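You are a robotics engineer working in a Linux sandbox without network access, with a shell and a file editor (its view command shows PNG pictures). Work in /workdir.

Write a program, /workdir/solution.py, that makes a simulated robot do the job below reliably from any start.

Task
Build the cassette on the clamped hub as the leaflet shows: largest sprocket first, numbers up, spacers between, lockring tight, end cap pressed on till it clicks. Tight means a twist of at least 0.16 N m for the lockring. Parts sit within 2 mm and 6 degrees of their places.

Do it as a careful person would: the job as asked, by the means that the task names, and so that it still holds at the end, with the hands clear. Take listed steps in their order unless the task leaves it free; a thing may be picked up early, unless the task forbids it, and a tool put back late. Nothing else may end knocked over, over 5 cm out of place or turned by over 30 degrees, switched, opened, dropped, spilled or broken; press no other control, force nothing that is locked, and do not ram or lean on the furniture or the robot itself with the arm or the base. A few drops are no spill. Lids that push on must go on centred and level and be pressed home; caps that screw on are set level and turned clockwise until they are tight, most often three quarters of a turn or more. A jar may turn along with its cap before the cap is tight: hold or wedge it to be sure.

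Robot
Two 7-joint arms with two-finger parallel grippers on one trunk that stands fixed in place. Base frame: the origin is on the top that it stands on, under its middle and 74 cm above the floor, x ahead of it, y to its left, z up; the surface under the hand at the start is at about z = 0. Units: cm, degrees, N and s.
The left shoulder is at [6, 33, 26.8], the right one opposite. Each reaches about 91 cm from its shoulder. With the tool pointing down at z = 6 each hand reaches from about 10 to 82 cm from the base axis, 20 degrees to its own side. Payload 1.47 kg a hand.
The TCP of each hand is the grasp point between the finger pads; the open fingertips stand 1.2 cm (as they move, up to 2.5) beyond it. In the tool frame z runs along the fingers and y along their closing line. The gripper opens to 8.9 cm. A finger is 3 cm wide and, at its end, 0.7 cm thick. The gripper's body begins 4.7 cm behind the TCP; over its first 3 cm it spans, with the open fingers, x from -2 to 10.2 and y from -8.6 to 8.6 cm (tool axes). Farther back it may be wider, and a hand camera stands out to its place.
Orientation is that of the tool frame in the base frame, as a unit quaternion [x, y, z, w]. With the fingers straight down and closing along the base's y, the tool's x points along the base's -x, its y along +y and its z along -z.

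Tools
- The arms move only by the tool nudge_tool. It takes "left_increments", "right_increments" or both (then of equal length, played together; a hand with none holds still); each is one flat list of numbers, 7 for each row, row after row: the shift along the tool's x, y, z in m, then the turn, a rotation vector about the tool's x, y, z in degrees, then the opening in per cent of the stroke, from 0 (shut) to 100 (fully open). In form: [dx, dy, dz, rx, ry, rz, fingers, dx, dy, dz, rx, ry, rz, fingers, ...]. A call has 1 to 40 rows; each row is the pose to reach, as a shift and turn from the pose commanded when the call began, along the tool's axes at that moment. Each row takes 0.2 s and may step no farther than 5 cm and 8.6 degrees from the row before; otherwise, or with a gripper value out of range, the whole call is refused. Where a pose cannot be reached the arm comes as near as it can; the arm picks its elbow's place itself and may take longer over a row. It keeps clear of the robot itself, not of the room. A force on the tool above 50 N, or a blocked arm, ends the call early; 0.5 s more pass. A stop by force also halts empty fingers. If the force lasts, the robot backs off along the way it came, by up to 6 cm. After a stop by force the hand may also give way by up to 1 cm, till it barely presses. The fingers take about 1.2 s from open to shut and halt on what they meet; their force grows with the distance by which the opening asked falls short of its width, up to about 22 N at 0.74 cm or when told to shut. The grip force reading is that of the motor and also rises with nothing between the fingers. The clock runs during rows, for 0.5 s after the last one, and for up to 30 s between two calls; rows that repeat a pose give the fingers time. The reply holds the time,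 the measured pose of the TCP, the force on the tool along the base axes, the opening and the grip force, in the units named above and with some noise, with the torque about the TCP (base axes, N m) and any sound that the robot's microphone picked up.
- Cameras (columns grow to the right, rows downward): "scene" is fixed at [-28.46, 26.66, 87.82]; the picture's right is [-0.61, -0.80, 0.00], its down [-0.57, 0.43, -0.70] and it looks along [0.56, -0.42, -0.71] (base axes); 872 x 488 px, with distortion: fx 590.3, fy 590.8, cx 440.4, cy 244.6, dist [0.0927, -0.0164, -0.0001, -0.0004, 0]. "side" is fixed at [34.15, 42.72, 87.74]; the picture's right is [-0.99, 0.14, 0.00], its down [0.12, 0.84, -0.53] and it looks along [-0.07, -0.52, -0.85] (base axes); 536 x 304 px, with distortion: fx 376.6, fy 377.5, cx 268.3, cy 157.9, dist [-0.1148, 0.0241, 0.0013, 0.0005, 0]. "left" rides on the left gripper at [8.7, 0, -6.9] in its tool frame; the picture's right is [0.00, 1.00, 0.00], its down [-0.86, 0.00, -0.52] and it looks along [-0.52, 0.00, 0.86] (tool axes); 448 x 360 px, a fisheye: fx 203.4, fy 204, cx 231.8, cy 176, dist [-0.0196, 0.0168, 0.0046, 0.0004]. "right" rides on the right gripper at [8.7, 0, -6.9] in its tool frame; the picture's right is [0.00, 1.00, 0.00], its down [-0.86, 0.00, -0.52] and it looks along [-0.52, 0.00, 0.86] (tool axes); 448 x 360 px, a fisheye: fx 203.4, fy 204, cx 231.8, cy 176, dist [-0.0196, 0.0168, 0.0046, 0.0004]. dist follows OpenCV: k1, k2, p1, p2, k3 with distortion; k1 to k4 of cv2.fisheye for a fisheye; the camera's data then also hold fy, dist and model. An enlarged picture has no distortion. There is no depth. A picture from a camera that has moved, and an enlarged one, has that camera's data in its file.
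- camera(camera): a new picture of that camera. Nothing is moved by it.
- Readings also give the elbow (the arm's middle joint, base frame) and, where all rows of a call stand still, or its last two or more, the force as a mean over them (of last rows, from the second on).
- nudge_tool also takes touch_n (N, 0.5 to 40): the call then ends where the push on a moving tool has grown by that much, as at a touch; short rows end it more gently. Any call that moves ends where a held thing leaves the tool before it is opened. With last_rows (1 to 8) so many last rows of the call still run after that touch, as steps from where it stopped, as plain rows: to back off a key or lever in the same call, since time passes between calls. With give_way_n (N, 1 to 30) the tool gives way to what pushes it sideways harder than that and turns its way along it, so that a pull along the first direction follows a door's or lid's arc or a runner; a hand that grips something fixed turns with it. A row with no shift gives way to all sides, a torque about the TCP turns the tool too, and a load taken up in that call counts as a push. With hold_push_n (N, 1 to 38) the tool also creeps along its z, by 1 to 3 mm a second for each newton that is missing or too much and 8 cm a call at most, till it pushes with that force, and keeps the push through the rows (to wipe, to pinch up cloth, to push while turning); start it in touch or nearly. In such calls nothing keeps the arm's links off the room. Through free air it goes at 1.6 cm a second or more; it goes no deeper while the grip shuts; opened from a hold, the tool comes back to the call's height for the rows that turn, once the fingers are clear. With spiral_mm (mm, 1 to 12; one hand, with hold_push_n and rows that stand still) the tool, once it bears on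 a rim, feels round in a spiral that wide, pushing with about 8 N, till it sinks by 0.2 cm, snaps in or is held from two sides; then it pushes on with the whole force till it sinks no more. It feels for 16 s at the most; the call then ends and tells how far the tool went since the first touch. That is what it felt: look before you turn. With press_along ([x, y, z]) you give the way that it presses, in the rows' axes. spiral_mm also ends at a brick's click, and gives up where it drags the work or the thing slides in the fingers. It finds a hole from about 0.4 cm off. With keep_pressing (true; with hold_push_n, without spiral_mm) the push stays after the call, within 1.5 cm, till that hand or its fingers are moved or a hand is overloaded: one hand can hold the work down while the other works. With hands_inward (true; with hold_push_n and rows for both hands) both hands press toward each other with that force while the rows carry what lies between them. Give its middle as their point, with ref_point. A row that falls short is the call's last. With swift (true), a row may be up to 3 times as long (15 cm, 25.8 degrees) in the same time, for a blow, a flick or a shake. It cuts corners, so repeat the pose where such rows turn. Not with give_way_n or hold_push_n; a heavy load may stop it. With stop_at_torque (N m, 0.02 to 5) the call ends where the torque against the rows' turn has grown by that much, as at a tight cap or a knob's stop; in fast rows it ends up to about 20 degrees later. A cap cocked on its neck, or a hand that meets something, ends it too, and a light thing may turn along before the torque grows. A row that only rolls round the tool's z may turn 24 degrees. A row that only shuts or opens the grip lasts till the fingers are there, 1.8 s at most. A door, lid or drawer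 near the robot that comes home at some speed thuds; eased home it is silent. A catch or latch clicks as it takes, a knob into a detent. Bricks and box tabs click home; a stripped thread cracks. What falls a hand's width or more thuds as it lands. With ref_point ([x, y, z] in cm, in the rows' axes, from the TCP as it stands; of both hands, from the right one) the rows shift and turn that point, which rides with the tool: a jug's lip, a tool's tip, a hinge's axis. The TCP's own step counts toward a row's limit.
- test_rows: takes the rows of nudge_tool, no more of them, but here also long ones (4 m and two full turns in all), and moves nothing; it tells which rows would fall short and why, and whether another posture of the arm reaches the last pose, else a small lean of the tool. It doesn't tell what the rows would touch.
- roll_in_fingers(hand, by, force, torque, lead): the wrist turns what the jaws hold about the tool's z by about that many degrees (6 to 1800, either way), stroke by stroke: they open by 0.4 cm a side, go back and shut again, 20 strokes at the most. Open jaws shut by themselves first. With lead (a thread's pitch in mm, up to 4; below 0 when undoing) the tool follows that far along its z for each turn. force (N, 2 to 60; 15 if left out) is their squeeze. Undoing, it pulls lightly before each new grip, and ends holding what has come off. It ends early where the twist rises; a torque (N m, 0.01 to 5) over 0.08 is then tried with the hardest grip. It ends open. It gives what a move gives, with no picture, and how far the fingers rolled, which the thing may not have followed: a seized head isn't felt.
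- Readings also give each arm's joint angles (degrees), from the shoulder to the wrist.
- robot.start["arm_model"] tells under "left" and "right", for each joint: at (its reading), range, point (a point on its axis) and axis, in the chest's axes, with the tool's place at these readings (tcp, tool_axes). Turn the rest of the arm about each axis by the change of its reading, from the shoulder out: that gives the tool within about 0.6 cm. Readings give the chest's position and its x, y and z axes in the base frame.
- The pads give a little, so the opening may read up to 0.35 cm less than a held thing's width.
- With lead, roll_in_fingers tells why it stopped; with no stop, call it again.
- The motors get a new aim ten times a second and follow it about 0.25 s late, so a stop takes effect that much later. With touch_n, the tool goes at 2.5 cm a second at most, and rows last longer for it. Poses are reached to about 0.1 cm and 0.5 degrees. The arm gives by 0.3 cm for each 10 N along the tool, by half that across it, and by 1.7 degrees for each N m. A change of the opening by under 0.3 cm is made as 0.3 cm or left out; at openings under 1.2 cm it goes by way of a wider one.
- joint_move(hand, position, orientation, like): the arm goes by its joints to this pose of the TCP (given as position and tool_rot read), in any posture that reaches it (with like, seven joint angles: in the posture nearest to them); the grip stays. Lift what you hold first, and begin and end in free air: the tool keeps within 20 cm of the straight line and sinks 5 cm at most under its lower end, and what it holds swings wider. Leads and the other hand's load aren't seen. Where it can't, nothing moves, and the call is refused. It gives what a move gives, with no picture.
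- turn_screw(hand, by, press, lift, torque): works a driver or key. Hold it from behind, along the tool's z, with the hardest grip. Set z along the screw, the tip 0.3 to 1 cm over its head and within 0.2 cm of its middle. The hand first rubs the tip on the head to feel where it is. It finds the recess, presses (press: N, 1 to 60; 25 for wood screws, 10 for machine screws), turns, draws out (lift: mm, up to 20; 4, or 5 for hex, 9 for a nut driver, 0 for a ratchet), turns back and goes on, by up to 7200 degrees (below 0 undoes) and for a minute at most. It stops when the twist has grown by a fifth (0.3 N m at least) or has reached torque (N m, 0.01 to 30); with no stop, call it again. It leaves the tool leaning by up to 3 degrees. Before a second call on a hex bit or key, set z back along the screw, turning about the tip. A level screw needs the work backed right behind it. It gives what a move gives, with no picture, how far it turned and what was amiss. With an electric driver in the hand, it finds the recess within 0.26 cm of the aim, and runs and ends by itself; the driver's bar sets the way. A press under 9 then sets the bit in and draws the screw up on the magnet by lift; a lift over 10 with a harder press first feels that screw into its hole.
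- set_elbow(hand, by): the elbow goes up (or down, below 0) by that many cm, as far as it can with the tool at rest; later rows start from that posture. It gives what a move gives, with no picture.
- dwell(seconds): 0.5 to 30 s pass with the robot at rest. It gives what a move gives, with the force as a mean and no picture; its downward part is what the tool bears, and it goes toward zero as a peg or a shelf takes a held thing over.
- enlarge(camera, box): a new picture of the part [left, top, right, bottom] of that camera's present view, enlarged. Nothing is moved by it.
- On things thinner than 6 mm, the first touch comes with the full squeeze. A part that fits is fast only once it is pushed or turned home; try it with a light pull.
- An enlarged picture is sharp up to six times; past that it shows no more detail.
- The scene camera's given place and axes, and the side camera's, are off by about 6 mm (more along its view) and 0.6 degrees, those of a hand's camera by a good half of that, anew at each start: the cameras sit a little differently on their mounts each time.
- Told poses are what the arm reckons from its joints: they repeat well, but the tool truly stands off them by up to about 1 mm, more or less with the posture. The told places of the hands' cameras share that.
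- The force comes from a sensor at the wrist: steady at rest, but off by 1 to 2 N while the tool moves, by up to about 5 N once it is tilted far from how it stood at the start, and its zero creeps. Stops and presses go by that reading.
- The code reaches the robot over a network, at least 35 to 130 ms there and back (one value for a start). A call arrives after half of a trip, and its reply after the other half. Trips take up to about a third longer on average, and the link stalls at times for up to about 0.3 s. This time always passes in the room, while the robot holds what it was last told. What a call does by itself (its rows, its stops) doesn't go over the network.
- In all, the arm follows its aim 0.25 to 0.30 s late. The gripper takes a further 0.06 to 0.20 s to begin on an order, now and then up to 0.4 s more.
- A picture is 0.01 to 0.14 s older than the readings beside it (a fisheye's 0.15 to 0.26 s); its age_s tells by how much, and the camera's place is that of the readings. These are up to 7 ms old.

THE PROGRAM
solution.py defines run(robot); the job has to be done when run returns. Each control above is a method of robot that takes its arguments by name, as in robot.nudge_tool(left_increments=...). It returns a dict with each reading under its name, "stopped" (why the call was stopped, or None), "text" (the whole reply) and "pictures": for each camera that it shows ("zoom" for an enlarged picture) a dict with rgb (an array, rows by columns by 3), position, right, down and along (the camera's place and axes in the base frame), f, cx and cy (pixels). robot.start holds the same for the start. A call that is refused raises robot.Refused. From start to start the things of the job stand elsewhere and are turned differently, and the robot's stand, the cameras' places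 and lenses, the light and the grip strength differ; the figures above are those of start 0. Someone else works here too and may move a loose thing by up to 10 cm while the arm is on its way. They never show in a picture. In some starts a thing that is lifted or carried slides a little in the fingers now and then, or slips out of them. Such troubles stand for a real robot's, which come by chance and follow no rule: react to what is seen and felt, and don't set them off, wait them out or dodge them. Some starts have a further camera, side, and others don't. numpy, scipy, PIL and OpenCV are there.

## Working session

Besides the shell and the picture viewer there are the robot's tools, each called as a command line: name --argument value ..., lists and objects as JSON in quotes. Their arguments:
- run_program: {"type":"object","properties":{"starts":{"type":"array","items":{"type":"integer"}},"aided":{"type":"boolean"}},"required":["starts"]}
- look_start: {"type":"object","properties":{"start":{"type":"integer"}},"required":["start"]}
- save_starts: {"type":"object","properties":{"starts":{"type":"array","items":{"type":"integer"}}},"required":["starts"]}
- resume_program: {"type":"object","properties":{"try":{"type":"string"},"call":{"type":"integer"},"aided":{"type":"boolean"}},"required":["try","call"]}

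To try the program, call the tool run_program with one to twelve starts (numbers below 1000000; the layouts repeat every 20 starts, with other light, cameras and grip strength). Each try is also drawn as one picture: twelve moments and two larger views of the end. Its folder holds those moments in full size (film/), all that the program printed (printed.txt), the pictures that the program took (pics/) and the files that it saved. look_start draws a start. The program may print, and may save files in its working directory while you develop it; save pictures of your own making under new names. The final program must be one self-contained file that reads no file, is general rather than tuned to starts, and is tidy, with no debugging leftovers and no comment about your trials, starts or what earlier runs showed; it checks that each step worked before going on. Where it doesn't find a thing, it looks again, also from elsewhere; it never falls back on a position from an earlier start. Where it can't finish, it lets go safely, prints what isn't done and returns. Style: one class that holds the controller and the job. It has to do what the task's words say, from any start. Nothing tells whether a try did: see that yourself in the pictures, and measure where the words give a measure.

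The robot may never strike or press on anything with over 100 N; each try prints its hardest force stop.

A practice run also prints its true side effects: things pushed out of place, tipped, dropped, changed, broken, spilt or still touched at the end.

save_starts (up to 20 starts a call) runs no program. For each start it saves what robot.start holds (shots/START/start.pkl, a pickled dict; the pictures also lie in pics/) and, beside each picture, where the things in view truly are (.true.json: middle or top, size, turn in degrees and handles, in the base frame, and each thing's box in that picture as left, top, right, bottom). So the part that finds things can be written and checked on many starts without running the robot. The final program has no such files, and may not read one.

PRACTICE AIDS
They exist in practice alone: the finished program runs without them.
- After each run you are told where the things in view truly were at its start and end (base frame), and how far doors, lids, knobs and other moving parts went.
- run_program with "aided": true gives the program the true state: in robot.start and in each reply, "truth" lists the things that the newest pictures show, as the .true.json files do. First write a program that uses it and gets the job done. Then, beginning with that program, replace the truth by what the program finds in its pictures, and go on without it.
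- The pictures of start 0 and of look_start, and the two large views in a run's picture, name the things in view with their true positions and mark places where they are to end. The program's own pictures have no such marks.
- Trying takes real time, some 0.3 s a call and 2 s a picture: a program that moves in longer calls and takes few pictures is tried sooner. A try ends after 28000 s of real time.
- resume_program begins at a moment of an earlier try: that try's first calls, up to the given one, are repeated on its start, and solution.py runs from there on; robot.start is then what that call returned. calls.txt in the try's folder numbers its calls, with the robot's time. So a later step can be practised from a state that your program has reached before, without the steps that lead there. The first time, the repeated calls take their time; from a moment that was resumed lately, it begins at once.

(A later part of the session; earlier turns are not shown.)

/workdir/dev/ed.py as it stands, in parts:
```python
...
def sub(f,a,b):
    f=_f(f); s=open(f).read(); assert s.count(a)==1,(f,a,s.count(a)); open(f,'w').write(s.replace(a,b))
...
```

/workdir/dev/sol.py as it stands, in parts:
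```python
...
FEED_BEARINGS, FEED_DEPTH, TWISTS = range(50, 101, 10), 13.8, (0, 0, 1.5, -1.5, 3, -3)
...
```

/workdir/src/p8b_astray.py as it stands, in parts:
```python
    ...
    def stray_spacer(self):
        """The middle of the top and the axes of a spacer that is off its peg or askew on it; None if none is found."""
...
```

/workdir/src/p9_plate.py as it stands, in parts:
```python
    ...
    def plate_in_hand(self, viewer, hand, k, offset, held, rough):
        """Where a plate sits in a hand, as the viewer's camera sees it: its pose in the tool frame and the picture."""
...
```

```bash
cd /workdir && cat src/p8_survey.py src/p8b_astray.py src/pb_job.py
```

```text
    # ------------------------------------------------------------------ survey

    def find_hub(self):
        """Looks over the bench with both hands and checks the likeliest places of the hub from close by."""
        for x, y in ((27, 12), (33, 5)):
            for hand, eye in zip(HANDS, np.array([(x, y, 47.0), (x, -y, 47.0)])):
                self.park(OTHER[hand])
                self.look(hand, eye, level(eye, 0))
                self.wide.append(self.wide_snap(hand, level(eye, 0), 60))
            for guess in self.hub_guesses(self.wide)[:3]:
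                self.look("right", level(guess, 34), guess)
                seen = self.bare_hub(self.snap("right", level(guess, 12), 4.5), guess)
                if seen is not None:
                    self.hub = level(seen, 0)
                    self.boxes = self.room(self.hub)
                    return
        raise RuntimeError("the hub is not to be seen")

    def calibrate(self, hand):
        """Finds a camera's mount error and the hub's axis, from how hub and spacers look at two bearings."""
        self.park(OTHER[hand])
        close, bearings = [], range(0, 360, 20)
        for _ in range(5):
            bearing = self.look(hand, level(self.hub, 34), self.hub, bearings)
            bearings = range(bearing + 120, bearing + 241, 20)
            self.wide.append(self.wide_snap(hand, self.hub, 30))
            picture = self.snap(hand, level(self.hub, 12), 4.5)
            seen = self.bare_hub(picture, self.hub)
            if seen is not None:
                close.append((picture, self.project(picture, self.hub_model(seen, seen[2])[::12, 0])))
                self.phase = self.spline_phase(picture, seen, seen[2])
            if len(close) == 2:
                break
        else:
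            raise RuntimeError("the hub does not show from above")
        rings, sightings = [], []
        for picture in self.wide:
            for ring in self.pegged_spacers(picture) if picture["hand"] == hand else []:
                n = next((n for n, known in enumerate(rings) if np.linalg.norm(ring - known) < 2), len(rings))
                rings += [ring] * (n == len(rings))
                sightings.append((picture, n, self.project(picture, ring)))

        def misses(v):
            mount, axis, places = v[:6], v[6:8], v[8:].reshape(-1, 2)
            far = [(self.project(p, level(places[n], PEG_TOP), mount) - at) * 350 / p["f"] for p, n, at in sightings]
            near = [(self.project(p, self.hub_model(axis)[::12, 0], mount) - at) * 730 / p["f"] for p, at in close]
            return np.r_[np.ravel(far), np.ravel(near), mount[:3] / 0.5, mount[3:] / 0.4]

        guess = np.r_[np.zeros(6), self.hub[:2], np.reshape(rings, (-1, 3))[:, :2].ravel()]
        found = least_squares(misses, guess, loss="soft_l1").x
        self.mount[hand], self.axis[hand] = found[:6], level(found[6:8], 0)
        self.spacers = [level(xy, PEG_TOP) for xy in found[8:].reshape(-1, 2)]
        self.log('calib', hand, found[:8], self.phase, len(rings), len(sightings))  #DBG

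    def rack_contents(self, pictures, middle, yaw, wanted):
        """A rack's slots, and for each one how much the pictures speak for each of the wanted plates."""
        spots = grid(0.4, 0.1).reshape(-1, 1, 1, 3)

        def evidence(k, foot, axes):
            p = foot - axes[:, 0] * PLATES[k][1]
            return sum(self.support(picture, self.showing(picture, k, p, axes)[::2] @ axes.T + p + spots, EITHER).max()
                       ** 0.5 for picture in pictures)

        readings = [self.slots(picture, middle, yaw) for picture in pictures]
        return max(((slots, np.array([[evidence(k, *slot) for k in wanted] for slot in slots])) for slots in readings),
                   key=lambda reading: reading[1].max(1).sum())

    def find_racked(self, wide):
        """Finds the racks in wide pictures, then looks at each from two sides to tell which plate stands where."""
        wanted = [k for k in range(len(PLATES)) if k not in self.stacked]
        slots, scores = [], []
        guesses = [(p, yaw) for p, yaw in self.rack_guesses(wide) if np.linalg.norm(p - self.hub) > 15]
        for side in (1, -1):
            for middle, yaw in [(p, yaw) for p, yaw in guesses if (p - self.hub)[1] * side > 0][:1]:
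                eyes = [level(middle + heading(yaw) * ahead, 38) for ahead in (9, -13)]
                pictures = [self.overview(eye, middle + 2 * UP, 15) for eye in eyes]
                stands, score = self.rack_contents(pictures, middle, yaw, wanted)
                slots += stands
                scores += list(score)
        rows, columns = linear_sum_assignment(np.reshape(scores, (-1, len(wanted))), maximize=True)
        self.racked = {wanted[c]: (slots[r][0] - slots[r][1][:, 0] * PLATES[wanted[c]][1], slots[r][1])
                       for r, c in zip(rows, columns)}
        self.log('racked', [wanted[c] for c in columns], np.array([scores[r][c] for r, c in zip(rows, columns)], float))  #DBG

    def survey(self):
        self.wide = []
        for hand in HANDS:
            self.grip(hand, STROKE)
        self.find_hub()
        for hand in HANDS[::-1]:
            self.calibrate(hand)
        self.hub = (self.axis["left"] + self.axis["right"]) / 2
        self.find_racked(self.wide)

    def viewpoints(self):
        """Pictures of the bench round the hub from one place after another, beginning with another one each time."""
        places = np.array([(-10, 0, 40), (-4, 12, 40), (-4, -12, 40), (-14, 8, 32), (-14, -8, 32), (4, 0, 42)])
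        for place in np.roll(places, -self.searches, 0):
            self.searches += 1
            try:
                picture = self.overview(self.hub + place, self.hub + place * [1, 1, 0] / 2, 28)
            except RuntimeError:
                continue
            yield picture

    # ------------------------------------------------------------------ finding dropped parts

    def search(self, height):
        """Pictures in threes for depth: first of the place where a part went missing, later of the whole bench."""
        views = [(self.missed, (7, 0)), (self.missed, (-12, 0))]
        if self.attempt > 2 or self.missed is None:
            views = views[:2 * (self.missed is not None)] + [(self.hub + (x, y, 0), (0, 0)) for x in (5, -10) for y in (-20, 0, 20)]
        for place, aside in views:
            eye, target = level(place[:2] + aside, height), level(place, 3)
            poses = [self.camera_pose(eye, target, b) for b in range(0, 360, 20)]
            steps = np.array([ORIGIN, *CAMERA_AXES.T[:2]]) * height / 8
            tracks = [[(p + axes @ step, axes) for step in steps] for p, axes in poses]
            try:
                hand, n = self.send(tracks, STROKE)
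            except RuntimeError:
                continue
            pictures = []
            for pose in tracks[n]:
                self.glide(hand, [pose], rest=2)
                pictures.append(self.wide_snap(hand, target, height / 2))
            yield pictures

    def relief(self, pictures):
        """The height of what each edge pixel of the first picture shows, from how it shifts in the others."""
        details = [np.tanh((p["tone"] - cv2.GaussianBlur(p["tone"], (0, 0), 2.5)) / 0.1) for p in pictures]
        pixels, heights = np.indices(details[0].shape[1::-1]).T, np.arange(-1, 17, 0.25)
        misses = []
        for z in heights:
            points = self.on_level(pictures[0], pixels, z)
            miss = sum(np.abs(sample(detail, self.project(picture, points)) - details[0]).sum(2)
                       for picture, detail in zip(pictures[1:], details[1:]))
            misses.append(cv2.GaussianBlur(miss, (0, 0), 1.5))
        sure = np.median(misses, 0) - np.min(misses, 0) > 1.0
        return np.where(sure, heights[np.argmin(misses, 0)], np.nan).astype(np.float32)

    def hoops(self, pictures, outer, inner):
        """Middles and axes of the likeliest flat parts with edges at two radii, from circles through edge points."""
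        relief = self.relief(pictures)
        rows, columns = self.rng.permutation(np.argwhere(np.isfinite(relief)))[:3000].T
        points = self.on_level(pictures[0], np.c_[columns, rows], relief[rows, columns])
        i, j = np.nonzero(np.abs(cdist(points, points) / outer - 1.55) < 0.5)
        a, b = points[j] - points[i], points[np.roll(j, 1)] - points[i]
        normals = np.cross(a, b) + 1e-9
        spokes = np.cross((a ** 2).sum(1, keepdims=True) * b - (b ** 2).sum(1, keepdims=True) * a, normals)
        spokes /= 2 * (normals ** 2).sum(1, keepdims=True)
        fits = np.flatnonzero(np.abs(np.linalg.norm(spokes, axis=1) - outer) < 0.2)
        fits = self.rng.permutation(fits)[:40000]
        middles, spokes = (points[i] + spokes)[fits], unit(spokes[fits])
        normals = unit(normals[fits] * np.sign(normals[fits, 2:]))
        axes = np.stack([spokes, np.cross(normals, spokes), normals], 2)
        score = 0
        for radius, weight in ((outer, 1), (inner, 0.5), (outer + 1.2, -0.7)):
            edge = middles[:, None] + circle(ORIGIN, radius, 32)[:, 0] @ axes.transpose(0, 2, 1)
            off = np.abs(sample(relief, self.project(pictures[0], edge)) - edge[..., 2])
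            score += weight * np.nan_to_num(np.maximum(1 - off / 0.8, 0)).mean(1)
        for _ in range(22):
            best = score.argmax()
            yield middles[best], axes[best]
            score[np.linalg.norm(middles - middles[best], axis=1) < 1] = -1

    def number_shows(self, picture, k, middle, axes):
        """Whether a sprocket's near face bears its number: a dark patch near the rim, at the end of a spoke."""
        radius = max(PLATES[k][1] - 0.92, 1.93)
        angles = np.arange(20, 360, SPLINE_PITCH)[:, None] + np.degrees(np.linspace(-0.8, 0.8, 36) / radius)
        band = np.multiply.outer(radius + np.linspace(-0.1, 0.1, 7), heading(angles))
        tones = sample(picture["tone"], self.project(picture, middle + (band + UP * PLATE_THICK / 2) @ axes.T)) @ GREY
        before, left, right, after = np.moveaxis(tones.mean(0).reshape(-1, 4, 9).mean(2), 1, 0)
        dark = np.nan_to_num(np.minimum(before, after) - np.maximum(left, right))
        self.log('number', k, dark)  #DBG
        return dark.max() > 0.045

    def stray_plate(self, k):
        """The middle and axes of a plate that may lie or stand anywhere; None if it is not found."""
        for pictures in self.search(40):
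            found = []
            for middle, axes in self.hoops(pictures, PLATES[k][1] - 0.3 * (k > 0), 1.8):
                shape = plate_edges(k, self.eye(pictures[0], middle, axes))
                middle, axes, _ = self.locate(pictures[0], shape, middle, axes, EITHER, 0.5, 180, range(6), (3, 2))
                found.append((middle, axes, np.mean([self.agreement(p, shape @ axes.T + middle) for p in pictures])))
            middle, axes, share = max(found, key=share_of)
            self.log('stray', k, middle, np.degrees(np.arccos(axes[2, 2])), share)  #DBG
            if share > 0.33:
                return middle, axes
        return None

    def stray_spacer(self):
        """The middle of the top and the axes of a spacer that is off its peg or askew on it; None if none is found."""
        for pictures in self.search(28):
            found = [(ORIGIN, LEVEL, 0)]
            for middle, axes in self.hoops(pictures, SPACER_RADIUS, SPACER_BORE):
                top, axes, _ = self.find_round(pictures[0], "spacer", middle, 0.3, axes, True)
                shapes = [round_edges("spacer", self.eye(p, top, axes)) @ axes.T + top for p in pictures]
                pegged = axes[2, 2] > 0.98 and abs(top[2] - PEG_TOP) < 0.5
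                if not pegged and -0.3 < top[2] < 9:
                    found.append((top, axes, np.mean([self.support(*pair, GREY) for pair in zip(pictures, shapes)])))
            top, axes, share = max(found, key=share_of)
            self.log('stray spacer', top, np.degrees(np.arccos(axes[2, 2])), share)  #DBG
            if share > 0.6:
                return top, axes
        return None

    # ------------------------------------------------------------------ the job

    def clear_hands(self):
        """Draws both hands clear of the work and puts down whatever they hold."""
        for hand in sorted(HANDS, key=lambda hand: not self.opening[hand]):
            with suppress(RuntimeError, self.robot.Refused):
                if not self.opening[hand] and self.clearance(hand, self.joints(hand))[0] < 2:
                    self.shift(hand, 5 * UP, step=1.5)
                    self.log('lifted clear')  #DBG
                if not self.opening[hand] and hand in self.source:
                    self.put_back(hand)
            with suppress(RuntimeError, self.robot.Refused):
                if not self.opening[hand]:
                    self.lay_down(hand)
            with suppress(RuntimeError, self.robot.Refused):
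                self.back_off(hand)
                self.park(hand)

    def persist(self, name, step):
        """Tries a step until it has worked; tells whether it did."""
        for self.attempt in range(6):
            try:
                self.log('STEP', name)  #DBG
                step()
                return True
            except (RuntimeError, self.robot.Refused) as trouble:
                print(f"{name}: {trouble}")
                self.log('TROUBLE', name, trouble)  #DBG
                self.on_trouble()  #DBG
                self.clear_hands()
        return False

    def on_trouble(self):  #DBG
        self.truth_log('trouble')  #DBG

    def truth_log(self, tag):  #DBG
        if 'truth' not in self.robot.start: return  #DBG
        T = {}  #DBG
        for cam in ('scene', self.nearer_hand()) if tag == 'trouble' else (self.nearer_hand(),):  #DBG
            T.update({(t['name'], *t['centre']): {**t, 'name': t['name'].replace('shiny ', '').replace('-tooth sprocket', '').replace('sprocket ', '')} for t in self.robot.camera(camera=cam).get('truth', [])})  #DBG
        near = lambda t: np.linalg.norm(np.array(t['centre'][:2]) - self.hub[:2])  #DBG
        if self.hub is not None: self.log('TRUTH', tag, ' '.join(f"{t['name'][:12]}:{t['centre'][2]}" + (f"(d{near(t):.1f},t{t['tilt']})" if t['tilt'] > 1 or near(t) > .17 else '') for t in sorted(T.values(), key=lambda t: t['centre'][2]) if near(t) < 5))  #DBG
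        if tag == 'trouble': self.log('ALL', ' '.join(f"{t['name'][:12]}{t['centre']}t{t['tilt']}" for t in T.values()).replace(', ', ','))  #DBG

    def steps(self):
        steps = [("survey", self.survey)]
        for k, (teeth, _) in enumerate(PLATES):
            steps.append((f"{teeth}-tooth sprocket" if teeth else "spoke guard", partial(self.fit_plate, k)))
            if 0 < k < len(PLATES) - 1:
                steps.append((f"spacer {k}", partial(self.fit_spacer, k)))
        return steps + [("lockring", self.fit_lockring), ("end cap", self.fit_cap)]

    def build(self):
        steps = self.steps()
        while steps and self.persist(*steps[0]):
            steps.pop(0)
            self.checkpoint(len(steps))  #DBG
            if len(steps) % 2 and 2 < len(steps) < 19: self.truth_log('step')  #DBG
        self.clear_hands()
        print("Not done: " + ", ".join(name for name, _ in steps) if steps else "The cassette is built.")

    def checkpoint(self, n):  #DBG
        import pickle  #DBG
        d = {k: v for k, v in self.__dict__.items() if k not in ('robot', 'reading', 'log', 'wide')}  #DBG
        d['last'] = {k: v for k, v in self.reading.items() if k not in ('pictures', 'truth')}  #DBG
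        d['first'] = {**d['last'], 'pictures': {h: {**self.robot.start['pictures'][h], 'rgb': np.zeros((360, 448, 0), np.uint8)} for h in HANDS}}  #DBG
        pickle.dump(d, open(f'left{n}.pkl', 'wb'))  #DBG


def run(robot):
    CassetteBuilder(robot).build()
```

```bash
cd /workdir && cat src/p9_plate.py
```

```text
    # ------------------------------------------------------------------ plates

    @staticmethod
    def bite(k):
        """How far from a plate's middle the TCP holds it: deep, but clear of the hub if the plate is fed that way."""
        return finger_reach(0) + (0.6 if k >= FIRST_SMALL else max(2.3, PLATES[k][1] - 4.5))

    def pick_track(self, k, lean, flip):
        middle, plate = self.racked[k]
        face = plate[:, 2]
        rise = unit(UP - face * face[2])
        along = turn(face, lean) @ -rise
        grasp, clear = middle - along * self.bite(k), middle - along * (PLATES[k][1] + finger_reach(0) + 1.5)
        way = [clear - along * 3 - face * 6, clear, grasp, grasp + rise * 2.5, grasp + rise * 2.5 - along * 5.5]
        return [(p, tool_frame(along, flip * face)) for p in way]

    def feed_track(self, hand, k, bearing, flip):
        """The poses that hold a pinched plate over the hub from this side, numbers up, lower it and leave it."""
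        along = turn(np.cross(heading(bearing), UP), 5 if k else 8) @ -heading(bearing)
        axes = tool_frame(along, flip * unit(UP - along * along[2]))
        heights = (22, 21) if k >= FIRST_SMALL else (20, FEED_DEPTH)
        high, low = (level(self.axis[hand], z) - along * self.bite(k) for z in heights)
        return [(high, axes), (low, axes), (low - along * 6, axes)]

    def mismatch(self, k, plate):
        """The turn that brings the notches of a plate with these axes over the splines."""
        return wrap(self.phase - bearing_of(plate[:, 0]), SPLINE_PITCH) if k else 0.0

    def feeds(self, hand, k, flip, held):
        """The tracks that feed a plate with these axes in the tool frame, and what its notches make each one cost."""
        tracks = [self.feed_track(hand, k, bearing if hand == "left" else -bearing, flip) for bearing in FEED_BEARINGS]
        turns = np.array([self.mismatch(k, track[0][1] @ held) for track in tracks])
        return tracks, 60 * np.maximum(np.abs(turns) - 5, 0) * (k < FIRST_SMALL)

    def choose_pinch(self, k):
        """Sends a hand to the pinch that suits both the rack and the hub; gives the hand, the lean and the flip."""
        holds = [(lean, flip) for lean in range(-50, 51, 10) for flip in (1, -1)]
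        tracks, extra = [self.pick_track(k, *hold) for hold in holds], {}
        for hand in HANDS:
            costs = {flip: self.costs(hand, self.feeds(hand, k, flip, LEVEL)[0], 1) for flip in (1, -1)}
            extra[hand] = np.array([
                2 * abs(lean) + (costs[flip] + self.feeds(hand, k, flip, track[0][1].T @ self.racked[k][1])[1]).min()
                for (lean, flip), track in zip(holds, tracks)])
        hand, n = self.send(tracks, 1.9, extra)
        self.log('hold', k, hand, holds[n])  #DBG
        return hand, *holds[n]

    def sight_plate(self, hand, k):
        """Takes a last look at a racked plate, and forgets its place if it is not there.

        A plate that is gripped while it leans wedges in its slot, so the pose that is kept is the upright one.
        """
        self.missed, axes = self.racked.pop(k)
        picture = self.snap(hand, self.missed, PLATES[k][1] + 2)
        middle, axes, share = self.standing_plate(picture, k, self.missed, axes, 1.5)
        if share < (0.55 if k else 0.4):
            raise RuntimeError("the plate is not in its slot")
        righting = turn(np.cross(UP, axes[:, 2]), np.degrees(axes[2, 2]))
        height = middle[2] - (SLOT_FLOOR + RACK_TOP) / 2
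        self.racked[k] = middle + (UP - UP @ righting) * height, righting @ axes

    def reslot(self, k):
        """Takes a small sprocket that is too near an arm's column by its rim and stands it two slots farther off."""
        across = rim_width(k)

        def track(lean, flip):
            middle, plate = self.racked[k]
            face = unit(plate[:, 2] * [1, 1, 0])
            along, low = (turn(np.cross(face, UP), lean) @ v for v in (-UP, -face))
            grasp = middle + along * (0.3 - finger_reach(across)) - low * 0.5
            way = [-along * 8, -along * 5, ORIGIN, UP * 2.5, UP * 2.5 - face * 2 * SLOT_PITCH]
            return [(grasp + p, tool_frame(along, flip * np.cross(UP, face))) for p in way]

        holds = [(lean, flip) for lean in (45, 50, 55) for flip in (1, -1)]
        hand, n = self.send([track(*hold) for hold in holds], across + 1.2)
        self.sight_plate(hand, k)
        way, (middle, plate) = track(*holds[n]), self.racked.pop(k)
        self.pick(hand, way, across - 0.5, across + 0.4)
        top, axes = way[-1]
        for aside in sorted(np.linspace(-0.28, 0.28, 9), key=abs):
            goal = top + plate[:, 2] * aside - UP * 2.5
            self.glide(hand, [(goal + UP * 2.2, axes), (goal, axes)], step=0.5, touch_n=4)
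            if self.pose(hand)[0][2] < goal[2] + 0.9:
                break
        else:
            raise RuntimeError("the sprocket does not go into the other slot")
        self.let_go(hand, across + 1.2)
        self.shift(hand, -7 * axes[:, 2])
        self.racked[k] = middle + goal - way[2][0], plate

    def carry(self, hand, k, offset, held):
        """Notes the room that a held plate takes up."""
        rim = heading(np.arange(0, 360, 30)) @ held.T * (PLATES[k][1] - 1) + offset
        self.load[hand] = np.c_[rim, np.full(len(rim), 1.3)]

    def take_plate(self, k):
        """Pinches a racked plate; gives the hand and the plate's pose in its tool frame."""
        try:
            hand, lean, flip = self.choose_pinch(k)
        except RuntimeError:
            if k < FIRST_SMALL or self.racked[k][0][0] > self.hub[0] - 3:
                raise
            self.reslot(k)
            hand, lean, flip = self.choose_pinch(k)
        self.sight_plate(hand, k)
        track = self.pick_track(k, lean, flip)
        offset, held = UP * self.bite(k), track[2][1].T @ self.racked.pop(k)[1]
        self.pick(hand, track, 0.04, 0.5)
        self.carry(hand, k, offset, held)
        return hand, offset, held

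    @staticmethod
    def edge_track(k, middle, plate, angle, side, lean):
        """The way to take a lying plate between its bore and its rim, with the lower corners of leaning fingers."""
        out, face, radius = plate @ heading(angle), plate[:, 2], PLATES[k][1]
        depth, bore = 0.25 if face[2] > 0.995 else 0.55, 1.65 if k else 2.0
        square = tool_frame(-face, side * out)
        axes = turn(side * out, lean) @ square
        corner = middle + out * (radius + bore) / 2 - square[:, 0] * (depth - 0.1) / np.tan(np.radians(2 * lean))
        grasp = corner - face * depth + axes @ (1.5, 0, -finger_reach(radius - bore))
        way = (-9 * axes[:, 2], -2.5 * axes[:, 2], ORIGIN, 2.5 * UP, 7 * UP + 2 * face)
        return [(grasp + p, axes) for p in way]

    def offers(self, hand, k, side, lean):
        """The poses in which a hand that has a plate by its edge holds it level over the hub for the other hand."""
        angles = np.multiply(FEED_BEARINGS, 1 if hand == "left" else -1) + 30 * (1 if hand == "left" else -1)
        return [self.edge_track(k, level(self.hub, 23), LEVEL, angle, side, lean)[2:3] for angle in angles]

    def take_lying(self, k, middle, plate):
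        """Takes a plate that lies or leans somewhere by its edge and holds it level over the hub.

        Gives the hand and the plate's pose in its tool frame, with the plate's z on the side of its number.
        """
        teeth, radius = PLATES[k]
        picture = self.overview(middle + 26 * unit(plate[:, 2] + UP), middle, radius + 1.5)
        middle, plate, _ = self.locate(picture, plate_edges(k, self.eye(picture, middle, plate)), middle, plate, EITHER,
                                       0.4, 180, range(6), (4, 2))
        face_up = not teeth or self.number_shows(picture, k, middle, plate)
        angles = 90 + np.arange(0.5, teeth or 24, 1 + (teeth > 20)) * 360 / (teeth or 24)
        grips = [(side, lean) for side in (1, -1) for lean in ((15,) if plate[2, 2] > 0.995 else (25, 40))]
        holds = [(angle, *grip) for angle in angles for grip in grips]
        tracks = [self.edge_track(k, middle, plate, *hold) for hold in holds]
        fingers = np.array([p + np.array([(0, y, z) for y in (-1, 1) for z in (-1, 1)]) * (0, radius / 2, 1) @ axes.T
                            for p, axes in (track[2] for track in tracks)])
        cramped = 60 * np.maximum(1 - drum_gap(fingers, 1.5, self.drums()), 0)
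        steep = np.array([100 * (1 + track[2][1][2, 2]) for track in tracks])
        extra = {hand: cramped + steep + np.tile([self.costs(hand, self.offers(hand, k, *grip), radius).min()
                                                   for grip in grips], len(angles)) for hand in HANDS}
        hand, n = self.send(tracks, radius - 0.8, extra)
        self.glide(hand, tracks[n][1:2])
        picture = self.snap(hand, middle, radius + 1)
        middle, plate, share = self.find_plate(picture, k, middle, plate, 0.4, 2)
        self.log('lying', k, hand, holds[n], middle, np.degrees(np.arccos(plate[2, 2])), share, face_up, cramped[n], extra[hand][n])  #DBG
        if share < 0.3:
            raise RuntimeError("the plate is not where it was seen")
        track = self.edge_track(k, middle, plate, *holds[n])
        self.pick(hand, track, radius - 2.5, radius - 1.2, 0.9)
        offset, held = (middle - track[2][0]) @ track[2][1], track[2][1].T @ plate
        self.carry(hand, k, offset, held)
        self.go(hand, self.offers(hand, k, *holds[n][1:]))
        offset, held, picture = self.plate_in_hand(hand, hand, k, offset, held, rough=True)
        return hand, offset, held if face_up else held @ turn(heading(40 * (teeth % 2)), 180)

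    def pass_to_pinch(self, k, giver, offset, held):
        """The other hand pinches a plate that is held by its edge; gives that hand and the plate's pose in its frame."""
        hand, (p, axes), opening = OTHER[giver], self.pose(giver), self.width(giver) + 0.8
        middle, plate = p + axes @ offset, axes @ held
        toward = unit(axes @ np.r_[0, -offset[1], 0])
        toward = unit(toward - plate[:, 2] * (toward @ plate[:, 2]))
        tools = [tool_frame(turn(plate[:, 2], swing) @ toward, flip * plate[:, 2])
                 for swing in range(-45, 46, 15) for flip in (1, -1)]
        tracks = [[(middle - tool[:, 2] * (PLATES[k][1] + away), tool) for away in (7, 4.5)] for tool in tools]
        self.grip(hand, 1.9)
        tool = tools[self.go(hand, tracks)]
        self.close_on(hand, (middle - tool[:, 2] * self.bite(k), tool), 0.04, 0.5)
        self.let_go(giver, opening)
        self.shift(giver, -7 * axes[:, 2])
        self.carry(hand, k, UP * self.bite(k), tool.T @ plate)
        self.park(giver)
        return hand, UP * self.bite(k), tool.T @ plate

    def fetch_plate(self, k):
        """Pinches a plate, in its slot or wherever it has got to; gives the hand and the plate's pose in its frame."""
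        if k not in self.racked:
            middle, plate = self.stray_plate(k) or (None, None)
            if plate is not None and plate[2, 2] > 0.13:
                return self.pass_to_pinch(k, *self.take_lying(k, middle, plate))
            self.find_racked(list(islice(self.viewpoints(), 3)))
            if plate is not None:
                self.racked[k] = middle, plate @ turn(heading(40 * (PLATES[k][0] % 2)), 180 * (plate[0, 2] > 0))
        if k not in self.racked:
            raise RuntimeError("the plate is not to be seen")
        return self.take_plate(k)

    def plate_in_hand(self, viewer, hand, k, offset, held, rough):
        """Where a plate sits in a hand, as the viewer's camera sees it: its pose in the tool frame and the picture."""
        (p, axes), pinched_by = self.pose(hand), hand if hand != viewer else None
        for half, swing in ((0.2, 2), (1.2, 12), (3.2, 30))[rough:]:
            picture = self.snap(viewer, p + axes @ offset, PLATES[k][1] + max(1, half))
            middle, plate, _ = self.find_plate(picture, k, p + axes @ offset, axes @ held, half, swing, pinched_by)
            middle, plate, share = self.find_plate(picture, k, middle, plate, 0.05, 0, pinched_by)
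            self.log('in hand', k, 'slide', (middle - p) @ axes - offset, np.degrees(Rotation.from_matrix(axes.T @ plate @ held.T).as_rotvec()), share)  #DBG
            if share > 0.4:
                return (middle - p) @ axes, axes.T @ plate, picture
        raise RuntimeError("the plate does not show in the fingers")

    def release_plate(self, hand, k):
        self.let_go(hand, 0.8)
        self.shift(hand, self.aim[hand][1][:, 2] * (self.bite(k) - PLATES[k][1] - 3.6), step=1)

    def feed_plate(self, k, hand, offset, held):
        """Lines a pinched plate up under the other hand's camera, starts it on the splines and lets it slide."""
        viewer = OTHER[hand]
        self.shift(hand, -2.7 * UP, rest=0)
        self.grip(viewer, STROKE)
        self.look(viewer, level(self.axis[viewer], 36), self.axis[viewer])
        for n, twist in enumerate((0, *TWISTS)):
            offset, held, picture = self.plate_in_hand(viewer, hand, k, offset, held, rough=n == 0)
            axle, axes = self.find_axle(picture), self.pose(hand)[1]
            self.log('feed', k, self.pose(hand)[0] + axes @ offset - axle, self.mismatch(k, axes @ held))  #DBG
            axes = turn(UP, self.mismatch(k, axes @ held) + twist) @ axes
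            if n == 0:
                self.glide(hand, [(level(axle, 17.3) - axes @ offset, axes)], rest=0)
            self.glide(hand, [(level(axle, 15.2 if n else 15.7) - axes @ offset, axes)], touch_n=4)
            if n and self.thread(hand, offset, level(axle, FEED_DEPTH), axes, BODY_TOP - 0.25):
                break
            if n:
                self.glide(hand, [(level(axle, 15.7) - axes @ offset, axes)])
        else:
            raise RuntimeError("the plate does not go onto the splines")
        self.shift(hand, UP * (FEED_DEPTH - (self.aim[hand][0] + axes @ offset)[2]), rest=0)
        self.stacked[k] = bearing_of((axes @ held)[:, 0])
        self.release_plate(hand, k)
        self.shift(hand, 5 * UP, rest=0)

    def hand_over(self, k, giver, offset, held):
        """The other hand takes a pinched sprocket by its rim; gives the sprocket's pose in its tool frame."""
        hand, across = OTHER[giver], rim_width(k)
        self.shift(giver, -UP, rest=0)

        def track():
            p, axes = self.pose(giver)
            plate, away = axes @ held, bearing_of(held[2])
            tool = tool_frame(-plate[:, 2], plate @ heading(away + 90 - wrap(away, 360 / PLATES[k][0])))
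            return [(p + axes @ offset + plate[:, 2] * (finger_reach(across) + z), tool) for z in (5, 1.5, -0.35)]

        self.grip(hand, min(STROKE, across + 1.6))
        load, self.load[giver] = self.load[giver], NO_LOAD
        try:
            self.go(hand, [track()])
            offset, held, _ = self.plate_in_hand(hand, giver, k, offset, held, rough=True)
            self.glide(hand, track()[1:2], touch_n=5)
            offset, held, _ = self.plate_in_hand(hand, giver, k, offset, held, rough=False)
            self.close_on(hand, track()[2], across - 0.45, across + 0.45)
        finally:
            self.load[giver] = load
        (p, axes), (q, others) = self.pose(hand), self.pose(giver)
        self.release_plate(giver, k)
        self.park(giver)
        return (q + others @ offset - p) @ axes, axes.T @ others @ held

    def lower_plate(self, k, hand, offset, held):
        """Sets a sprocket that is held by its rim on the splines."""
        for n, twist in enumerate((0, *TWISTS)):
            with suppress(RuntimeError):
                offset, held, _ = self.plate_in_hand(hand, hand, k, offset, held, rough=False)
            axis, plate = self.find_stack(hand), self.pose(hand)[1] @ held
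            yaw = bearing_of(plate[:, 0]) + self.mismatch(k, plate)
            axes = turn(UP, yaw + twist) @ held.T
            self.glide(hand, [(level(axis, 15.2 if n else 17.0) - axes @ offset, axes)], touch_n=5)
            home, limit = axis + UP * (seat(k) - 0.3), axis[2] + seat(k) + min(0.5, BODY_TOP - 0.1 - seat(k))
            if n and self.thread(hand, offset, home, axes, limit) or n == len(TWISTS):
                break
            if n:
                self.glide(hand, [(level(axis, 17.0) - axes @ offset, axes)])
        self.stacked[k] = yaw
        self.let_go(hand, min(STROKE, rim_width(k) + 0.9))
        self.glide(hand, [(level(self.aim[hand][0], 22), axes)])

    def hub_tracks(self, hand, heights, bearings=range(0, 360, 20)):
        return [[(level(self.axis[hand], z), upright(b)) for z in heights] for b in bearings]

    def press(self, hand, top, opening, force=6, rub=None, bearings=range(0, 360, 20)):
        """Presses down with a fingertip on each side of the axle; gives how far above top the tips were stopped.

        rub is a shift and a twist through which the fingertips drag what they press on, with a wiggle at the end.
        """
        self.park(OTHER[hand])
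        self.grip(hand, opening)
        reach = finger_reach(opening)
        tracks = self.hub_tracks(hand, (22, max(16, top + 1) + reach, top + reach - 0.06 * force), bearings)
        track = tracks[self.go(hand, tracks)]
        self.glide(hand, track[1:2], rest=0)
        self.glide(hand, track[2:], step=0.4, touch_n=force)
        if rub is not None:
            p, axes = self.aim[hand]
            way = [(p + rub[0] + a / 5000 * heading(a), turn(UP, rub[1] + 3 * heading(a / 2)[1]) @ axes)
                   for a in range(0, 721, 40)]
            self.glide(hand, way, step=0.1, spin=2, hold_push_n=4)
            self.shift(hand, 0.5 * UP)
            self.glide(hand, [(level(self.aim[hand][0], track[2][0][2]), self.aim[hand][1])], step=0.3, touch_n=force)
        height = self.pose(hand)[0][2] - reach - top
        self.log('press', top, height, rub)  #DBG
        self.glide(hand, [(level(self.aim[hand][0], 20), self.aim[hand][1])])
        return height

    def plate_on_hub(self, hand, k):
        """How a plate lies on the hub: its middle from the axle's foot and its axes; None if it does not show."""
        self.grip(hand, STROKE)
        self.look(hand, level(self.axis[hand], 36), self.axis[hand])
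        picture = self.snap(hand, level(self.hub, seat(k)), PLATES[k][1] + 1.6)
        axle, flat = self.find_axle(picture), turn(UP, self.stacked[k])
        centred = [(level(axle, z), flat) for z in np.linspace(seat(k), BODY_TOP, 4)]
        hooked = [(level(axle, BODY_TOP - tilt / 60) + 0.8 * heading(a), turn(heading(a + 90), tilt) @ flat)
                  for a in range(0, 360, 30) for tilt in (10, 25)]
        for poses in (centred, hooked):
            middle, plate, share = max((self.find_plate(picture, k, *pose, 0.5, 20) for pose in poses), key=share_of)
            self.log('on hub', k, middle - level(axle, seat(k)), np.degrees(plate[:2, 2]), self.mismatch(k, plate), share)  #DBG
            if share > 0.35:
                return middle - axle, plate
        return None

    def seat_plate(self, hand, k):
        """Presses a plate home; where it stays high, drags it to where the camera says that it belongs."""
        top, rub = seat(k) + PLATE_THICK / 2, None
        for n in range(6):
            height = self.press(hand, top, 3.9 if k else 5.5, 6 + n, rub, range(70 * n, 70 * n + (60 if n else 360), 20))
            if height < 0.14:
                return
            seen = self.plate_on_hub(hand, k)
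            rub = (-level(seen[0], 0), self.mismatch(k, seen[1])) if seen else (ORIGIN, 12 * (-1) ** n)
            if height < 0.24 and np.linalg.norm(rub[0]) < (0.12 if k else 0.3) and abs(rub[1]) < 3:
                return
        raise RuntimeError("the plate does not go home")

    def fit_plate(self, k):
        hand = self.nearer_hand()
        if k not in self.stacked:
            giver, offset, held = self.fetch_plate(k)
            self.go(giver, *self.feeds(giver, k, np.sign(held[1, 2]), held))
            hand = OTHER[giver]
            if k < FIRST_SMALL:
                self.feed_plate(k, giver, offset, held)
            else:
                self.lower_plate(k, hand, *self.hand_over(k, giver, offset, held))
        self.seat_plate(hand, k)

    def nearer_hand(self):
        return min(HANDS, key=lambda hand: np.linalg.norm(self.pose(hand)[0] - self.hub))
```

```bash
cd /workdir && cat src/pa_ring.py; cat dev/x45.py dev/xp.py
```

```text
    # ------------------------------------------------------------------ round parts

    def rim_track(self, name, top, part, lean, bearing):
        """The way to take a round part by its rim; leaning fingers hold it near their lower edge.

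        The last spacers are held less deep, so that they reach the splines before the fingertips reach the stack.
        """
        face, depth = part[:, 2], ROUND[name][5] - 0.25 * ("spacer" in name and len(self.stacked) > 7)
        closing = unit(np.cross(heading(bearing), face))
        axes = turn(closing, lean) @ tool_frame(-face, closing)
        along, high, aside = axes[:, 2], axes[:, 0] * np.sign(lean), min(1, abs(lean) / 25)
        tips = top + face * ((1.5 - aside) * high @ face - depth) + high * aside
        grasp = tips + along * (min(0, (tips[2] - 1.5 * abs(axes[2, 0]) + 0.2) / -along[2]) - finger_reach(2 * ROUND[name][0]))
        return [(grasp + p, axes) for p in (-along * 8, -along * 4, ORIGIN, UP * 1.5, UP * 1.5 - along * 4)]

    def take_round(self, name, tops, part=LEVEL):
        """Takes the handiest of some round parts, striking it from the list; gives the hand and its pose in the tool."""
        radius, askew = ROUND[name][0], bool(part[2, 2] < 0.99)
        part = part if askew else LEVEL
        bearings = bearing_of(part[:, 2]) + np.array([-15, 0, 15, 165, 180, 195]) if askew else range(0, 360, 20)
        for leans in ([0], [0, 15, -15, 25, -25, 35, -35, 45, -45])[askew:]:
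            holds = [(n, lean, b) for n in range(len(tops)) for lean in leans for b in bearings]
            tracks = [self.rim_track(name, tops[n], part, lean, b) for n, lean, b in holds]
            if min(self.costs(hand, tracks, 2 * radius + 1).min() for hand in HANDS) < 150:
                break
        beside = [any(0 < np.linalg.norm(top - tops[n]) < 7 and abs(unit(top - tops[n]) @ track[0][1][:, 1]) > 0.7
                      for top in tops) for (n, _, _), track in zip(holds, tracks)]
        sights = np.array([np.linspace(p + axes @ CAMERA_PLACE, track[2][0], 6) for track in tracks for p, axes in track[1:2]])
        past_mast = (np.linalg.norm(sights[:, :, None] - MAST_BALLS[:, :3], axis=3) - MAST_BALLS[:, 3]).min((1, 2))
        extra = 4 * np.abs([lean for _, lean, _ in holds]) + 40 * np.array(beside) + 40 * np.maximum(4 - past_mast, 0)
        extra += [600 * (1 + track[0][1][2, 2]) * askew for track in tracks]
        hand, best = self.send(tracks, 2 * radius + (1 if "spacer" in name else 1.6), extra)
        n, lean, bearing = holds[best]
        guess = tops.pop(n)
        self.glide(hand, tracks[best][1:2])
        picture = self.snap(hand, guess, radius + 2)
        for rise in (0, 1, 2, -1.3, -2.6):
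            top, _, share = self.find_round(picture, name, guess + rise * UP, 1.3 + 0.3 * abs(rise), part)
            self.log('take', name, hand, lean, bearing, top, top - guess, share)  #DBG
            if share > 0.55 and abs(top[2] - guess[2] - rise) < 0.6 and top[2] > ROUND[name][2] - 0.4:
                break
        else:
            raise RuntimeError(f"the {name} is not where it was seen")
        track = self.rim_track(name, top, part, lean, bearing)
        self.pick(hand, track, 2 * radius - 0.22, 2 * radius + 0.2, 0.6)
        grasp, axes = track[2]
        self.load[hand] = np.array([[*(top - grasp - UP * ROUND[name][2] / 2) @ axes, radius + 0.4]])
        return hand, (top - grasp) @ axes, axes.T @ part

    def round_in_hand(self, hand, name, offset, held):
        """Where a round part sits in the fingers: the middle of its top and its axes, in the tool frame."""
        p, axes = self.pose(hand)
        top, part = p + axes @ offset, axes @ held
        picture = self.snap(hand, top - part[:, 2] * ROUND[name][2] / 2, ROUND[name][0] + 1.3)
        starts = [(0.1, part)] + [(1.0, turn(axes[:, 1], tilt) @ part) for tilt in (0, 15, -15, 30, -30)]
        top, part, share = max((self.find_round(picture, name, top, *start, True) for start in starts), key=share_of)
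        self.log('in hand', name, 'slide', (top - p) @ axes - offset, np.degrees(part[:2, 2]), share)  #DBG
        if share < 0.45:
            raise RuntimeError(f"the {name} does not show in the fingers")
        return (top - p) @ axes, axes.T @ part

    def set_round(self, hand, name, offset, held, start, rest, force):
        """Lines a held round part up with the hub, its top at the height start, and lowers it toward the height rest.

        It is let go once it is within 0.3 cm of that, or as near as the fingertips allow.
        """
        above = AXLE_TOP + ROUND[name][4] * (name != "spacer") + 1.9
        turns = [turn(UP, b) @ held.T for b in range(0, 360, 20)]
        tracks = [[(level(self.axis[hand], z) - a @ offset, a) for z in (above + 2.5, above, rest)] for a in turns]
        self.glide(hand, tracks[self.go(hand, tracks)][1:2])
        self.placed.add(name)
        for n in range(4):
            offset, held = self.round_in_hand(hand, name, offset, held)
            axis, axes = self.find_stack(hand), self.pose(hand)[1]
            tilt = np.degrees(np.cross(axes @ held[:, 2], UP))
            axes = turn(tilt, np.linalg.norm(tilt) > 3) @ axes
            goal = rest
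            if name == "spacer":
                tips = axes[2] @ (UP * finger_reach(self.width(hand)) - offset) - 1.5 * abs(axes[2, 0])
                goal, axis = rest - SPACER_THICK - tips, axis - axes @ SPACER_BIAS
                axis = axis + self.miss()  #DBG
            self.glide(hand, [(level(axis, z) - axes @ offset, axes) for z in (above - 0.8, start)], rest=0, step=1.5)
            if self.thread(hand, offset, level(axis, goal - 0.3), axes, goal + 0.3, force) or n == 3:
                break
            self.glide(hand, [(level(axis, above) - axes @ offset, axes)], step=1.5)
        self.let_go(hand, 2 * ROUND[name][0] + 0.9)
        if not self.shift(hand, UP * (20.5 - self.aim[hand][0][2])):
            self.back_off(hand)

    def miss(self):  #DBG
        return 0  #DBG

    def centre_spacer(self, hand, top, bearings):
        """Closes the jaws loosely round a spacer that hangs on the splines, so that it is centred and drops."""
        self.park(OTHER[hand])
        self.grip(hand, 7)
        low = max(top - 0.1, BODY_TOP - 1.5) + finger_reach(2 * SPACER_RADIUS)
        tracks = self.hub_tracks(hand, (22, 20.5, low), bearings)
        _, (high, axes), _ = tracks[self.go(hand, tracks)]
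        self.glide(hand, [(high, axes)])
        p = self.find_stack(hand) + UP * low
        self.glide(hand, [(p, axes)], touch_n=4)
        self.grip(hand, 2 * SPACER_RADIUS + 0.2)
        self.glide(hand, [(p + axes[:, 1] * aside, axes) for aside in (0.14, -0.14, 0)], step=0.06, touch_n=6)
        self.grip(hand, 5.5)
        self.glide(hand, [(high, axes)])

    def take_spacer(self):
        """Takes a spacer from its peg, or one that has been dropped."""
        known, self.spacers = self.spacers, []
        known = known or next(filter(None, map(self.pegged_spacers, islice(self.viewpoints(), 3))), [])
        stray = (not known or self.attempt in (1, 2)) and self.stray_spacer()
        if not known and not stray:
            raise RuntimeError("no spacer is to be seen")
        taken = self.take_round("spacer", [stray[0]], stray[1]) if stray else self.take_round("pegged spacer", known)
        self.spacers = known
        return taken

    def fit_spacer(self, k):
        hand, top = self.nearer_hand(), seat(k) + PLATE_THICK / 2 + SPACER_THICK
        if "spacer" not in self.placed:
            hand, offset, held = self.take_spacer()
            self.set_round(hand, "spacer", offset, held, 15.3, top, 5)
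            if self.spacer_shows(hand, self.find_stack(hand) + UP * top):
                return self.placed.remove("spacer")
        for n in range(3):
            if n == 2:
                self.press(hand, top, 3.9)
            self.centre_spacer(hand, top, range(80 * n, 80 * n + 60, 20))
            if self.spacer_shows(hand, self.find_stack(hand) + UP * top):
                return self.placed.remove("spacer")
        raise RuntimeError("the spacer does not go home")

    def take_loose(self, name):
        """Finds a round part on the bench and takes it."""
        for picture in self.viewpoints():
            found = [self.find_round(picture, name, guess, 1.0) for guess in self.loose_guesses(picture, name)[:5]]
            self.log('loose', name, [(np.round(f[0], 1).tolist(), round(f[2], 2)) for f in found])  #DBG
            for top, _, share in sorted(found, key=share_of, reverse=True):
                if share > 0.7:
                    sight = top - self.camera(picture)[0]
                    rise = ROUND[name][4] - top[2]
                    if abs(rise) < 6:
                        return self.take_round(name, [top + sight * rise / sight[2]])
        raise RuntimeError(f"the {name} is not to be seen")

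    def twist_held(self, hand):
        """The twist in N m that the gripped lockring bears when the fingers try to turn it on."""
        self.grip(hand, 0)
        slack, twists = self.reading[hand + "_moment"][2], []
        for _ in range(4):
            p, axes = self.aim[hand]
            self.glide(hand, [(p, turn(UP, -2) @ axes)], spin=1, rest=2)
            twists.append(self.reading[hand + "_moment"][2] - slack)
        self.grip(hand, 5.2)
        self.log('twists', np.array(twists))  #DBG
        return np.median(twists)

    def lockring_there(self, hand):
        """Whether jaws that stand open round the lockring's place meet it when they close."""
        self.grip(hand, 2.8)
        there = self.width(hand) > 3.3
        self.grip(hand, 5.2)
        return there

    def fit_lockring(self):
        hand, just_set = self.nearer_hand(), "lockring" not in self.placed
        if just_set:
            hand, offset, held = self.take_loose("lockring")
            self.set_round(hand, "lockring", offset, held, 17.0, LOCKRING_SET, 6)
        self.park(OTHER[hand])
        self.park(hand)
        self.grip(hand, 5.2)
        tracks = self.hub_tracks(hand, (22, 20, 17))
        track = tracks[self.go(hand, tracks)]
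        self.glide(hand, track[1:2])
        axis, axes = self.find_stack(hand), track[0][1]
        for n in range(5):
            tips = level(axis, max(LOCKRING_SET - 0.2 * n, LOCKRING_TIGHT + 0.1) - 0.7)
            self.glide(hand, [(tips + UP * finger_reach(3.8), axes)], opening=5.2, touch_n=5)
            if n == 0 and not just_set and not self.lockring_there(hand):
                self.placed.remove("lockring")
                raise RuntimeError("the lockring is not on the hub")
            reply = self.robot.roll_in_fingers(hand=hand, by=720, lead=1.0, torque=0.22)
            self.take_in(hand, reply)
            self.log('roll', reply['fingers rolled'], reply['stopped'], reply['text'].split('strokes')[1][:150], self.pose(hand)[0])  #DBG
            axes = upright(bearing_of(self.aim[hand][1][:, 0]))
            if reply["fingers rolled"] < 715 or n == 4:
                self.glide(hand, [(tips + UP * finger_reach(3.8), axes)], opening=5.2, touch_n=5)
                if self.twist_held(hand) > 0.185:
                    break
        else:
            raise RuntimeError("the lockring does not come tight")
        self.shift(hand, 4 * UP)
        if self.press(hand, LOCKRING_TIGHT, 2.5) > 0.2:
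            raise RuntimeError("the lockring is tight but not down on the sprockets")

    def fit_cap(self):
        hand = self.nearer_hand()
        if "end cap" not in self.placed:
            hand, offset, held = self.take_loose("end cap")
            self.heard = ""
            self.set_round(hand, "end cap", offset, held, 18.6, CAP_HOME + 0.6, 14)
        for force in (24, 30, 36):
            height = self.press(hand, CAP_HOME, 0.3, force)
            if height < 0.25 and ("snap" in self.heard or "click" in self.heard):
                return
            if height < -0.3:
                self.placed.remove("end cap")
                raise RuntimeError("the end cap is not on the axle")
        raise RuntimeError("the end cap does not click home")

class Drop(CassetteBuilder):
    mode=None
    def drop(self,hand):
        p,ax=self.aim[hand]; d=self.dice
        self.glide(hand,[(p+level(d.normal(0,.45,2),0),turn(d.normal(0,2.5,3),1)@ax)])
        self.missed=self.pose(hand)[0]
        self.let_go(hand,self.width(hand)+1.2); self.glide(hand,[self.aim[hand]],rest=5); self.mode=None; raise RuntimeError('dropped')
    def pick(self,hand,track,*a):
        super().pick(hand,track,*a)
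        if self.mode=='top': self.drop(hand)
    def hop(self,hand,q):
        if self.mode=='carry' and not self.opening[hand]:
            q0=self.joints(hand); super().hop(hand,q0+(q-q0)*self.dice.uniform(.25,.9)); self.drop(hand)
        return super().hop(hand,q)
    def on_trouble(self):
        T={}
        for cam in ('scene',self.nearer_hand()):
            for t in self.robot.camera(camera=cam).get('truth',[]): T[(t['name'],*t['centre'])]=t
        self.log('ODD',' '.join(f"{t['name'].replace('shiny ','').replace('sprocket','')[:13]}{t['centre']}t{t['tilt']}" for t in T.values() if ('sprocket' in t['name'] or 'guard' in t['name']) and abs(t['tilt']-90)>5 and not (t['tilt']<1 and t['centre'][2]>10) and not ('spacer' in t['name'] and t['tilt']<2 and abs(t['centre'][2]-2.7)<.15)).replace(', ',','))
def run(robot):
    c=Drop(robot); c.dice=np.random.default_rng(int(abs(robot.start['left_position'][0]*1000+robot.start['right_position'][1]*77)))
    for n,(name,step) in enumerate(c.steps()[:NSTEPS]):
        c.mode=None if n not in DROPS else 'carry' if c.dice.random()<.2 else 'top'
        ok=c.persist(name,step); c.checkpoint(20-n)
        if n in DROPS: c.truth_log('step')
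        if not ok: break
    c.clear_hands(); print('END',name,ok)

NSTEPS=5; DROPS=(1,2,3,4)
```

```bash
cd /workdir/dev && python3 - <<'E'
from ed import *
sub('p8b_astray.py','''        views = [(self.missed, (7, 0)), (self.missed, (-12, 0))]
        if self.attempt > 2 or self.missed is None:
            views = views[:2 * (self.missed is not None)] + [(self.hub + (x, y, 0), (0, 0)) for x in (5, -10) for y in (-20, 0, 20)]
        for place, aside in views:
''','''        missed = self.hub if self.missed is None else self.missed
        bench = [self.hub + (x, y, 0) for x in (5, -10) for y in (-20, 0, 20)]
        bench.sort(key=lambda place: np.linalg.norm(place - missed))
        for place, aside in [(missed, (7, 0)), (missed, (-12, 0))] + [(place, (0, 0)) for place in bench]:
''')
sub('p8b_astray.py','first of the place where a part went missing, later of the whole bench','first of the place where a part went missing, then of the whole bench')
sub('p9_plate.py','''        angles = np.multiply(FEED_BEARINGS, 1 if hand == "left" else -1) + 30 * (1 if hand == "left" else -1)
''','''        angles = np.arange(80, 131, 10) * (1 if hand == "left" else -1)
''')
sub('p9_plate.py','offset, held, picture = self.plate_in_hand(hand, hand, k, offset, held, rough=True)\n        return hand, offset, held if','offset, held, _ = self.plate_in_hand(hand, hand, k, offset, held, rough=True)\n        return hand, offset, held if')
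sub('pa_ring.py','stray = (not known or self.attempt in (1, 2)) and self.stray_spacer()','stray = (not known or self.attempt == 1) and self.stray_spacer()')
E
cd /workdir; ls runs 2>/dev/null | tail -3; ls -d */ | tr '\n' ' '; cat lg.sh; ./mk.sh; cp -r src src_046
```

```text
045_start249
045_start251
045_start254
__pycache__/ dev/ pics/ runs/ shots/ src/ src_036/ src_043/ src_044/ src_old1/ start0/ v/ #!/bin/bash
# compact log of a run: lg.sh dir [from-regex] [lines]
sed -n "/${2:-.}/,\$p" runs/$1/log.txt | grep -v '] jm' | awk '!/glide/ || /stopped|sound|reach/' | sed -E "s/np.float64//g; s/, \[[0-9.]+, [0-9.]+, 0\.[23]\]\)/)/g; s/stopped in row ([0-9]+) .*/STOP\1/; s/sprocket //g" | cut -c1-${4:-210} | head -${3:-70}
```

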